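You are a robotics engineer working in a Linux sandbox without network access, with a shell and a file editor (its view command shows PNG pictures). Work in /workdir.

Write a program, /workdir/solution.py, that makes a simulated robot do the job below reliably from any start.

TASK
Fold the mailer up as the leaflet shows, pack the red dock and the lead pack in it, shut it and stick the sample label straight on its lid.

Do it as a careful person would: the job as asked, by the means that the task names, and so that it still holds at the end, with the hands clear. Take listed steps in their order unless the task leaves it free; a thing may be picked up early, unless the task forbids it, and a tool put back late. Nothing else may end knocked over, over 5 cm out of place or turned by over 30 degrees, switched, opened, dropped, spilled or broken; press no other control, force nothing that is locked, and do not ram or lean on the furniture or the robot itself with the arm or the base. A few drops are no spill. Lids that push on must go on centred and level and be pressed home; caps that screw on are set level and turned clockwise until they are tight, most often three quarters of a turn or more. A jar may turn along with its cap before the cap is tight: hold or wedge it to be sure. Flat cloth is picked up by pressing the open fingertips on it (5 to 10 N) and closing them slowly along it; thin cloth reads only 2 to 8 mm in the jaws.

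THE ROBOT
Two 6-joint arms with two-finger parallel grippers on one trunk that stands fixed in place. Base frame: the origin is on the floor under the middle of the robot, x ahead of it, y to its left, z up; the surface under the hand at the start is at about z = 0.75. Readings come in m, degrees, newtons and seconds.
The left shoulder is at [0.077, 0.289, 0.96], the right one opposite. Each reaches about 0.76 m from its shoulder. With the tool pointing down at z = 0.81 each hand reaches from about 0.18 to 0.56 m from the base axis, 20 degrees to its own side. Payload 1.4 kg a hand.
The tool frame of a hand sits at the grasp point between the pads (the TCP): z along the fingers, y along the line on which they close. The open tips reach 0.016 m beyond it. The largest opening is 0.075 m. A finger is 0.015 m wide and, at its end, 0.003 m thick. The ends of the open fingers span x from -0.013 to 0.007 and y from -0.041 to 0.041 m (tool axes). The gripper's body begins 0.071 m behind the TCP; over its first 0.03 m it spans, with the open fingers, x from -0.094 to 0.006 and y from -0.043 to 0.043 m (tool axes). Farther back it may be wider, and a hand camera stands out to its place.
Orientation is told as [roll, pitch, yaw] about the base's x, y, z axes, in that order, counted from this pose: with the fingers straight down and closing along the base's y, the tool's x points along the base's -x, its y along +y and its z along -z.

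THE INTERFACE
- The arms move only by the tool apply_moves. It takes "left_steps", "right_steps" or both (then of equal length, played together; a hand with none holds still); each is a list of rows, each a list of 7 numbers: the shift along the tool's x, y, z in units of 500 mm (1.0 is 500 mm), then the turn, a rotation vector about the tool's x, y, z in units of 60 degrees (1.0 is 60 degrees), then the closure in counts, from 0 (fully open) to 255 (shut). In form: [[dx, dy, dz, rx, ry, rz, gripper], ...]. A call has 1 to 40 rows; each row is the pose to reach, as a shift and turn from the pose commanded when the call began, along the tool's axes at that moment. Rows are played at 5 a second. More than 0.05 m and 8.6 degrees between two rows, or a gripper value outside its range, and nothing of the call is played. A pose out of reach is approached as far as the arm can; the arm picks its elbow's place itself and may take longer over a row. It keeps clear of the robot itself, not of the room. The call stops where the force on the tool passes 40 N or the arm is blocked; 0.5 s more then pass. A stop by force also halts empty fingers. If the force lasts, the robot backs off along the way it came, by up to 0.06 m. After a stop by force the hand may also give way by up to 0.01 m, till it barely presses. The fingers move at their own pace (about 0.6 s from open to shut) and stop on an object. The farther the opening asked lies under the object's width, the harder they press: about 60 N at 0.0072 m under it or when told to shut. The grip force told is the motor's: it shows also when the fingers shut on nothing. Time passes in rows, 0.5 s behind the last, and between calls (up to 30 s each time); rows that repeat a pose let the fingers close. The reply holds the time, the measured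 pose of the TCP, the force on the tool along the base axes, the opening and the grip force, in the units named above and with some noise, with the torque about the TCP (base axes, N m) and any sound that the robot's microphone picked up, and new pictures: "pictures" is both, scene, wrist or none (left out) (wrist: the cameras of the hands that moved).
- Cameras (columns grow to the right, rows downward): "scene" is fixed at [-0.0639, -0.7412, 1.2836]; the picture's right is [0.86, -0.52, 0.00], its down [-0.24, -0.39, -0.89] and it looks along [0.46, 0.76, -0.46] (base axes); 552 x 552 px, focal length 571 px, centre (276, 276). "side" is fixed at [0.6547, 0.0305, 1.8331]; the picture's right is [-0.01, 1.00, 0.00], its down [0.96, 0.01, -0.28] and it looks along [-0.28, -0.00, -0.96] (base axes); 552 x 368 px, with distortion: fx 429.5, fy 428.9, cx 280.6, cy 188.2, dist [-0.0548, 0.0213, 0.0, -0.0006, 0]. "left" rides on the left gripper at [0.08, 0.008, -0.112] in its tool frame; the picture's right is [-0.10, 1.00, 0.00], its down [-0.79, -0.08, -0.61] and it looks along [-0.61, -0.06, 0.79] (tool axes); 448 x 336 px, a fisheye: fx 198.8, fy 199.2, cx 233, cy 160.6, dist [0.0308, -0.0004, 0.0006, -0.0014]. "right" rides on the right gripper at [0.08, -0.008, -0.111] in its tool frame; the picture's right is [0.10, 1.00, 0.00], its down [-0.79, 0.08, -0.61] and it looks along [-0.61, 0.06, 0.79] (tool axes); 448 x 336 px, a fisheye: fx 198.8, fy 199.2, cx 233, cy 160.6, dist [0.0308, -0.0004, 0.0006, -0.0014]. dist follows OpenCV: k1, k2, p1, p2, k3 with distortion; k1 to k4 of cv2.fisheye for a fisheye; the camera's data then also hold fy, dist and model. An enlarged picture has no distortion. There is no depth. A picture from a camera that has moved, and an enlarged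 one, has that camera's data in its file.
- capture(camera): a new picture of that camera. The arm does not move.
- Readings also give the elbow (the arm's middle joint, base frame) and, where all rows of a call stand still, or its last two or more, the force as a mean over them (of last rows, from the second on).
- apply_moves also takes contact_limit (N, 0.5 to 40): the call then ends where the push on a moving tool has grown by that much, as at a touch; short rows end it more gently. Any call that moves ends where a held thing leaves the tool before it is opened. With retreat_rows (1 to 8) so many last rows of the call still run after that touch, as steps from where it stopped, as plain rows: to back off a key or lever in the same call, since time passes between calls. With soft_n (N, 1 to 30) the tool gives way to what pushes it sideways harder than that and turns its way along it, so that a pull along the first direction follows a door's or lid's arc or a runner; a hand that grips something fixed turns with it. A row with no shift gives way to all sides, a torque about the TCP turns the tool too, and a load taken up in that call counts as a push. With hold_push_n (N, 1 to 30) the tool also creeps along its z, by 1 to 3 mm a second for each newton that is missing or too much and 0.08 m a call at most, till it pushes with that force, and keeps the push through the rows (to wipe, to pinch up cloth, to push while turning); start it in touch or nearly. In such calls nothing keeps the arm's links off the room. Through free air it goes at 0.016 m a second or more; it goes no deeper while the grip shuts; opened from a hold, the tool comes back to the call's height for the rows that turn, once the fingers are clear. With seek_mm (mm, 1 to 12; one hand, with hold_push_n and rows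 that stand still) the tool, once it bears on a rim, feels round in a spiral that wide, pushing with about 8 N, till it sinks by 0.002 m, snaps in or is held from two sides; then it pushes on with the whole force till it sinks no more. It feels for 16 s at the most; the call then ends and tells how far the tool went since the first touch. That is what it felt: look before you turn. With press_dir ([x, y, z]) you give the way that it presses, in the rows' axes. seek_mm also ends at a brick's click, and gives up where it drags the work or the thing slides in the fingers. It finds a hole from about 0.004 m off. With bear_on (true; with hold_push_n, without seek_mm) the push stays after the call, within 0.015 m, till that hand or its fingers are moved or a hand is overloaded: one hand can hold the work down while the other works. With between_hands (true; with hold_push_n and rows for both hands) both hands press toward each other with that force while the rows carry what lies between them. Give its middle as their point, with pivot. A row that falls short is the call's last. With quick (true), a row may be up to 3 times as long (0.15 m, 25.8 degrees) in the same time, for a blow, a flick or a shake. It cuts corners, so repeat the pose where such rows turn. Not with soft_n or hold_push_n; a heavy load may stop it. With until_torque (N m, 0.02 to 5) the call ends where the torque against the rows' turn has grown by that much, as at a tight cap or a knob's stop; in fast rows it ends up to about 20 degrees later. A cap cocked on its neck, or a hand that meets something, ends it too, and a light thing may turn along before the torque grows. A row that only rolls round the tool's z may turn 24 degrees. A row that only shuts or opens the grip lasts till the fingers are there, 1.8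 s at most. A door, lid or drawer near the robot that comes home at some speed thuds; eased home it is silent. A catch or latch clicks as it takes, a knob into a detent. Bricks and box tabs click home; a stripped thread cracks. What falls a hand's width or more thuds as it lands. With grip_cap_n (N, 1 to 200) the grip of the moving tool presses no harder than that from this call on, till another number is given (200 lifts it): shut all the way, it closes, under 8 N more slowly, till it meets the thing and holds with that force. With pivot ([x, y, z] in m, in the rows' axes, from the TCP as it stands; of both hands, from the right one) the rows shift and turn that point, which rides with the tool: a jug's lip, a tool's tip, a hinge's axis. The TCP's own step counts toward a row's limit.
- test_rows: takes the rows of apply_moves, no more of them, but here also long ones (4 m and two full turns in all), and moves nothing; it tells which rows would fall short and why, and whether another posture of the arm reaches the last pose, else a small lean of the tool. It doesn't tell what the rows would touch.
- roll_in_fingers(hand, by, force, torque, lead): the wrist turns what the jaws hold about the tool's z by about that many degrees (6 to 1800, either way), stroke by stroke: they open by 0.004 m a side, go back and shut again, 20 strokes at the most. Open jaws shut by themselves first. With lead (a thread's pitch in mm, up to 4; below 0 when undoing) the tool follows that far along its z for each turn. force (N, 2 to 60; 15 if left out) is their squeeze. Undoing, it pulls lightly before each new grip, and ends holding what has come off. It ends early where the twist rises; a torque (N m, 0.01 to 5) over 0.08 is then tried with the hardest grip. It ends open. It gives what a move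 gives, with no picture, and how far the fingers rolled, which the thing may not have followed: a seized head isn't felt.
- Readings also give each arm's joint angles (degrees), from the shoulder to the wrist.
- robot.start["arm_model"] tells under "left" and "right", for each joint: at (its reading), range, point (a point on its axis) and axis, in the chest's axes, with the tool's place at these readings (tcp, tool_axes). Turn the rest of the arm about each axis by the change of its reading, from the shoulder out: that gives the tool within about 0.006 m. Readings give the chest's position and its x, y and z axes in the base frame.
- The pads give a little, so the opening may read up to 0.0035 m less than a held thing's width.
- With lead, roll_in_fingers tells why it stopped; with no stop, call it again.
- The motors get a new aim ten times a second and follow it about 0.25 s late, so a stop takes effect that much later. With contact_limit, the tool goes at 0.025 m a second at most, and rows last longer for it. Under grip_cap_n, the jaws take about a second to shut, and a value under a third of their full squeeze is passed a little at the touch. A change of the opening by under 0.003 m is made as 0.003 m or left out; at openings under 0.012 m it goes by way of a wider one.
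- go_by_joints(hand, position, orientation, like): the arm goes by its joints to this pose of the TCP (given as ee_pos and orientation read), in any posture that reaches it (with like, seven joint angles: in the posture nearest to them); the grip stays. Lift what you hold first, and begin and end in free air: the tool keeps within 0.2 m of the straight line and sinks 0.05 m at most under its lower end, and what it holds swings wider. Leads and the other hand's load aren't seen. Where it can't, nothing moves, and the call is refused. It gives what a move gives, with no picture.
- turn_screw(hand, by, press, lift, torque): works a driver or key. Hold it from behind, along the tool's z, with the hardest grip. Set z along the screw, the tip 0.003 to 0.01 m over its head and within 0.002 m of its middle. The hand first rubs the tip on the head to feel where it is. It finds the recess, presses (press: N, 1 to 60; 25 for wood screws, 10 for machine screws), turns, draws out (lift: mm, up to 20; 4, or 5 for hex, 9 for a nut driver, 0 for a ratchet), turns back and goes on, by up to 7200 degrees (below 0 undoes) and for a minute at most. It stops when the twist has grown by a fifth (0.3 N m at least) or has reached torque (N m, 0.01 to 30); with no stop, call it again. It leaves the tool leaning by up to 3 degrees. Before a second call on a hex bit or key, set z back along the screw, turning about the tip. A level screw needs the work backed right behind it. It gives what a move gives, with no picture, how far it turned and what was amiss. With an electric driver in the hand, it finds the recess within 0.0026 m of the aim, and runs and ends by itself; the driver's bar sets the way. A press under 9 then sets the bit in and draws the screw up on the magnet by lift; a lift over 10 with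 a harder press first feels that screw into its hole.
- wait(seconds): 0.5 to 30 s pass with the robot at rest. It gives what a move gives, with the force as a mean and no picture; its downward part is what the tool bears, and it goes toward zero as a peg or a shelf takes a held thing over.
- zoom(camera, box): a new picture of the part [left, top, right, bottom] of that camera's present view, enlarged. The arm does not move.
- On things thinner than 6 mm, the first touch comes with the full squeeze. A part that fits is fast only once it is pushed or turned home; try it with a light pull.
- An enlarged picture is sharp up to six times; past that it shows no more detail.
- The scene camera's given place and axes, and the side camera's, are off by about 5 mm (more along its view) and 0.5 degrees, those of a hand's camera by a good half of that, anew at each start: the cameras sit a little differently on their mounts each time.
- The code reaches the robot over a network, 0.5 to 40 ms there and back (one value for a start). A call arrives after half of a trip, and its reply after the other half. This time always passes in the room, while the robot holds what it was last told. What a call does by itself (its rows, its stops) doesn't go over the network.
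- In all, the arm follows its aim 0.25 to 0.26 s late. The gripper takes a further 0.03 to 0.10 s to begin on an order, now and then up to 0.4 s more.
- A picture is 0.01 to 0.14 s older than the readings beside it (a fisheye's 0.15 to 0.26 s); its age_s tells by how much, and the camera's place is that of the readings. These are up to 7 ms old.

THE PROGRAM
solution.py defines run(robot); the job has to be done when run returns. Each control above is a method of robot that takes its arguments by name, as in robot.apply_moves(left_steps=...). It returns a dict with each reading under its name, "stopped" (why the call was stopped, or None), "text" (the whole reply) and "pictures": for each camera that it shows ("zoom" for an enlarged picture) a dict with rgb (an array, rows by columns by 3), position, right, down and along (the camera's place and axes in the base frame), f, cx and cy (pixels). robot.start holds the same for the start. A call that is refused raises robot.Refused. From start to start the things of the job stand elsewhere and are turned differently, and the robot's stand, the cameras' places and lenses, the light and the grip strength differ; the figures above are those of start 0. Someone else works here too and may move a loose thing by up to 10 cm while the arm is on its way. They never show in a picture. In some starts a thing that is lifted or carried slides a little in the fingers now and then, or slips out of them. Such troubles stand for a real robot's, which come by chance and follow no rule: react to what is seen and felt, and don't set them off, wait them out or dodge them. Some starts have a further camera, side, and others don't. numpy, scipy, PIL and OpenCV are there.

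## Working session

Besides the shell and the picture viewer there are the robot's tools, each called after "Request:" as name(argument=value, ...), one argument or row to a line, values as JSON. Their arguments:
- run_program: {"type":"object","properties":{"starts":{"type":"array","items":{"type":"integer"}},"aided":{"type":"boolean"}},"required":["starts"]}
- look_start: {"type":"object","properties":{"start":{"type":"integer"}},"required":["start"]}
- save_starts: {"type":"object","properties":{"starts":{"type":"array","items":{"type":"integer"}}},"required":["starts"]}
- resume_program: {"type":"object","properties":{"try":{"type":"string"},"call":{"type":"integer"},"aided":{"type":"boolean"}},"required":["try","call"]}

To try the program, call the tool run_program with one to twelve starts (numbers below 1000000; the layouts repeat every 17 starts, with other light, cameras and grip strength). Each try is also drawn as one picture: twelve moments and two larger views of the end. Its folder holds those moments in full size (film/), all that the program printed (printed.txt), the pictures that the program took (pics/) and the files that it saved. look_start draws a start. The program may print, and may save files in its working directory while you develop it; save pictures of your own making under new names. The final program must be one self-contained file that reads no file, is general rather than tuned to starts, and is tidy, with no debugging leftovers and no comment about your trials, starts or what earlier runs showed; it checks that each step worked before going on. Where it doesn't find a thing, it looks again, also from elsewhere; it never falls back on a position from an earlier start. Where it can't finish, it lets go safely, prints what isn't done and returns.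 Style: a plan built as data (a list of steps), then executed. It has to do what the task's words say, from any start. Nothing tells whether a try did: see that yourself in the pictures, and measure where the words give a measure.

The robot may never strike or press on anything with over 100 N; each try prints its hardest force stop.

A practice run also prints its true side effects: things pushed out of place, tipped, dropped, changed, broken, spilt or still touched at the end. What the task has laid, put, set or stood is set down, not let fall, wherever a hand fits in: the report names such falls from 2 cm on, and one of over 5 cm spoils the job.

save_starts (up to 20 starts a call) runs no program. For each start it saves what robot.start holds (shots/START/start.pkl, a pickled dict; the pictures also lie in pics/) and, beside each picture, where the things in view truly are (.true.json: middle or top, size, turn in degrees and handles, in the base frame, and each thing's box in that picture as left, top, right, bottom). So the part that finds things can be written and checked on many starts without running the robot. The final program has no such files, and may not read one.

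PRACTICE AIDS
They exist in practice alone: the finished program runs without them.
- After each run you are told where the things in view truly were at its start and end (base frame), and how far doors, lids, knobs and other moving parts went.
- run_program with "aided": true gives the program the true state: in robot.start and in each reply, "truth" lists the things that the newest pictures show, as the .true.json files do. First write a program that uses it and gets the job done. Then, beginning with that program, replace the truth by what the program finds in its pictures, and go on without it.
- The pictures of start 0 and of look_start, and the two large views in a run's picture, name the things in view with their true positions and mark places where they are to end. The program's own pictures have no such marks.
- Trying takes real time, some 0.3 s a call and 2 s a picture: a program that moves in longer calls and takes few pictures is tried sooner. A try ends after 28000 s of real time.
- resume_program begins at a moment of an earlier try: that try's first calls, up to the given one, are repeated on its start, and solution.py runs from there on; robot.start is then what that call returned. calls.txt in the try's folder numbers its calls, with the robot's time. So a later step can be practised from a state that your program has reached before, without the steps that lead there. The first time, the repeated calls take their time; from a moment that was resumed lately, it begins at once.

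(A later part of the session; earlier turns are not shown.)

View /workdir/v/b.png

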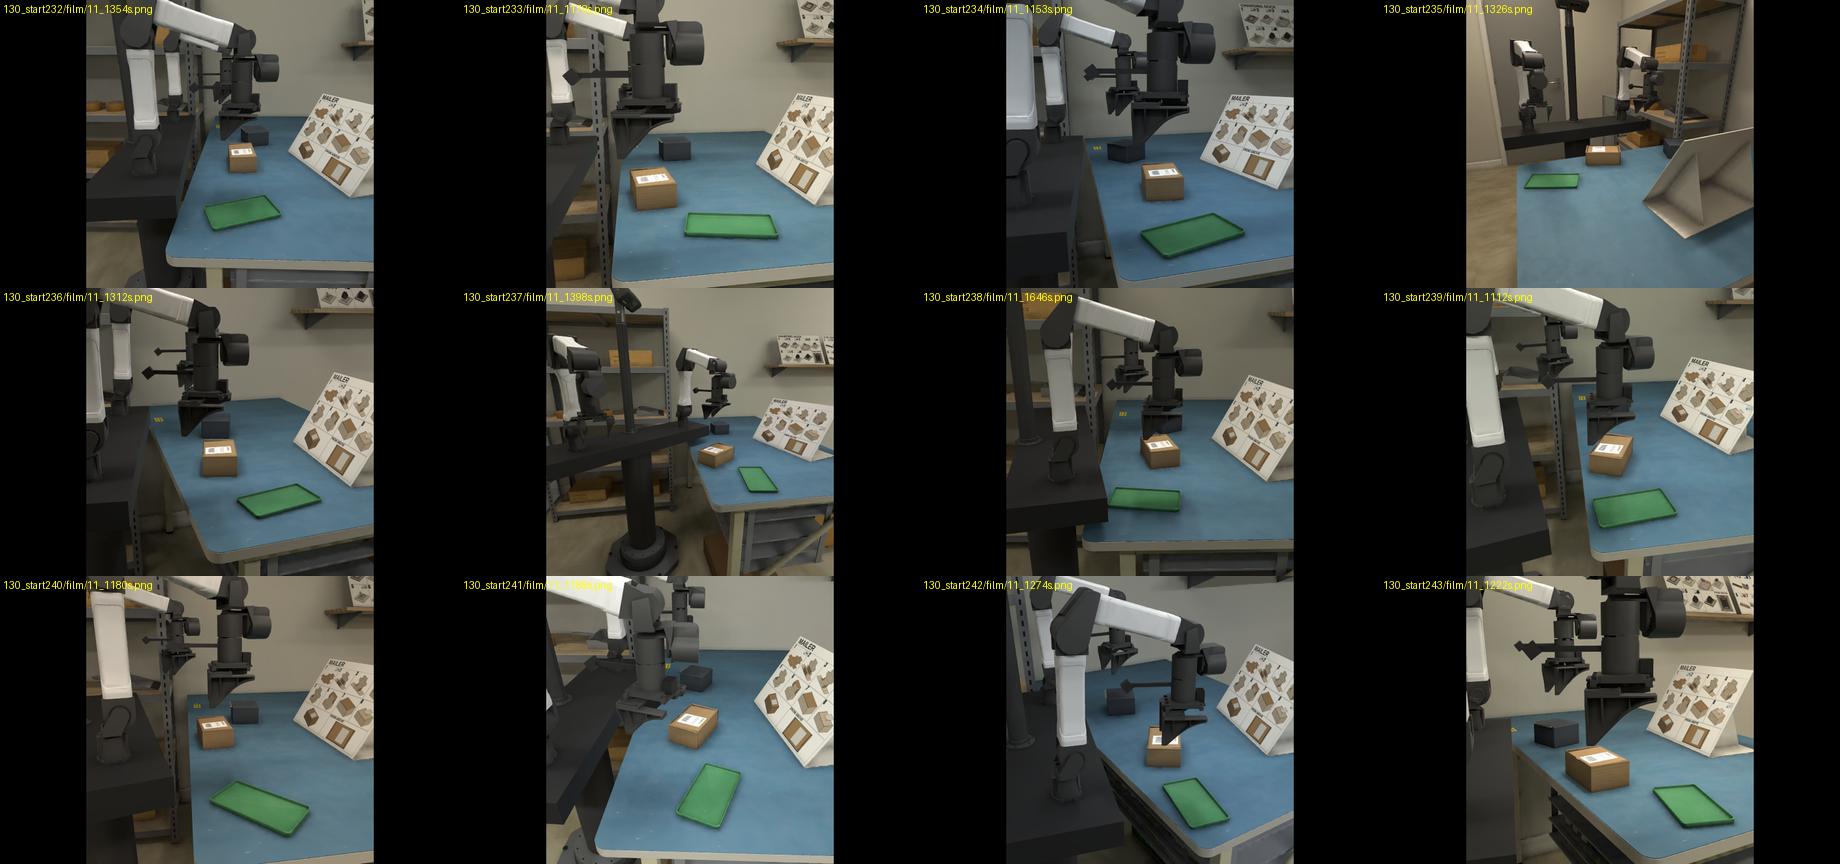

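View /workdir/v/c.png

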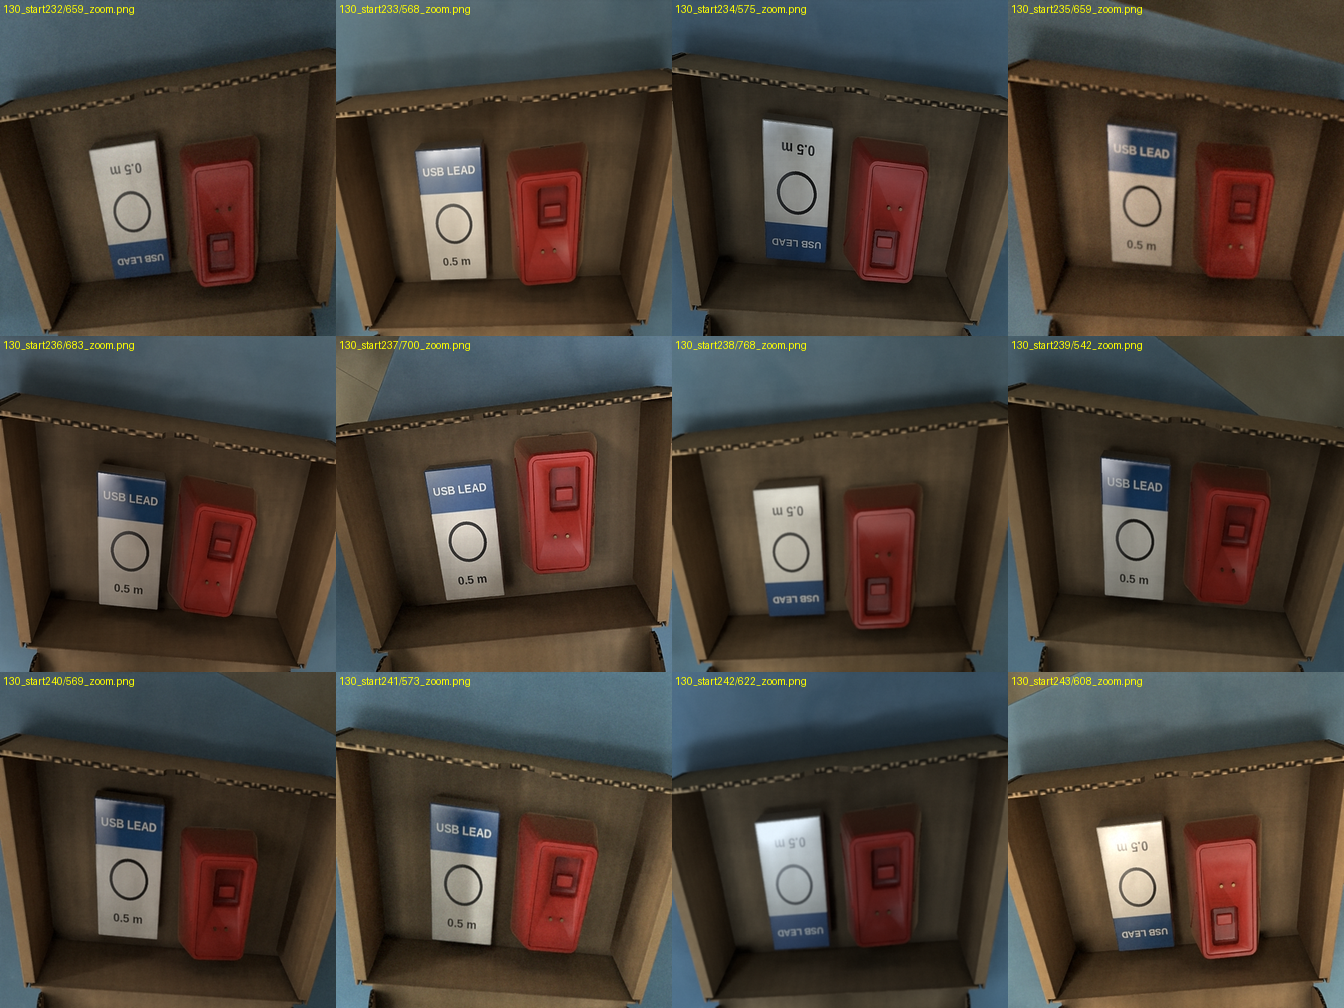

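```bash
cd /workdir && cmp solution.py runs/130_start243/solution.py && echo same; grep -n '^import\|^from' solution.py; grep -niE '\bopen\(|pickle|imwrite|imread|truth|DEV\b|debug|\btrial|start [0-9]|layout|TODO' solution.py; grep -n 'print(' solution.py; cat runs/130_start*/printed.txt | sort | uniq -c; grep -l . runs/130_start*/printed.txt | wc -l
```

```text
same
1:import contextlib
2:import copy
3:import re
4:from collections import Counter, namedtuple
5:from functools import partial
6:from itertools import product
8:import numpy as np
9:import cv2
10:from scipy.ndimage import map_coordinates
11:from scipy.optimize import least_squares
12:from scipy.spatial import ConvexHull
13:from scipy.spatial.transform import Rotation
2861:        print('While trying to %s: %s.' % (step.name, trouble))
2877:                return print('Stopped: %s. Not done: %s.' % (trouble, ', '.join(later.name for later in plan[plan.index(step):])))
      1 While trying to kink the right flap: the right hand lost its way.
      1 While trying to lift a wing: the left hand lost its way.
      1 While trying to lift a wing: the right hand lost its way.
      3 While trying to raise the front wall: a move fell short: out of reach.
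      4 While trying to raise the front wall: the left hand lost its way.
      3 While trying to raise the front wall: the right hand lost its way.
      1 While trying to roll in the right wall: the right hand lost its way.
8
```

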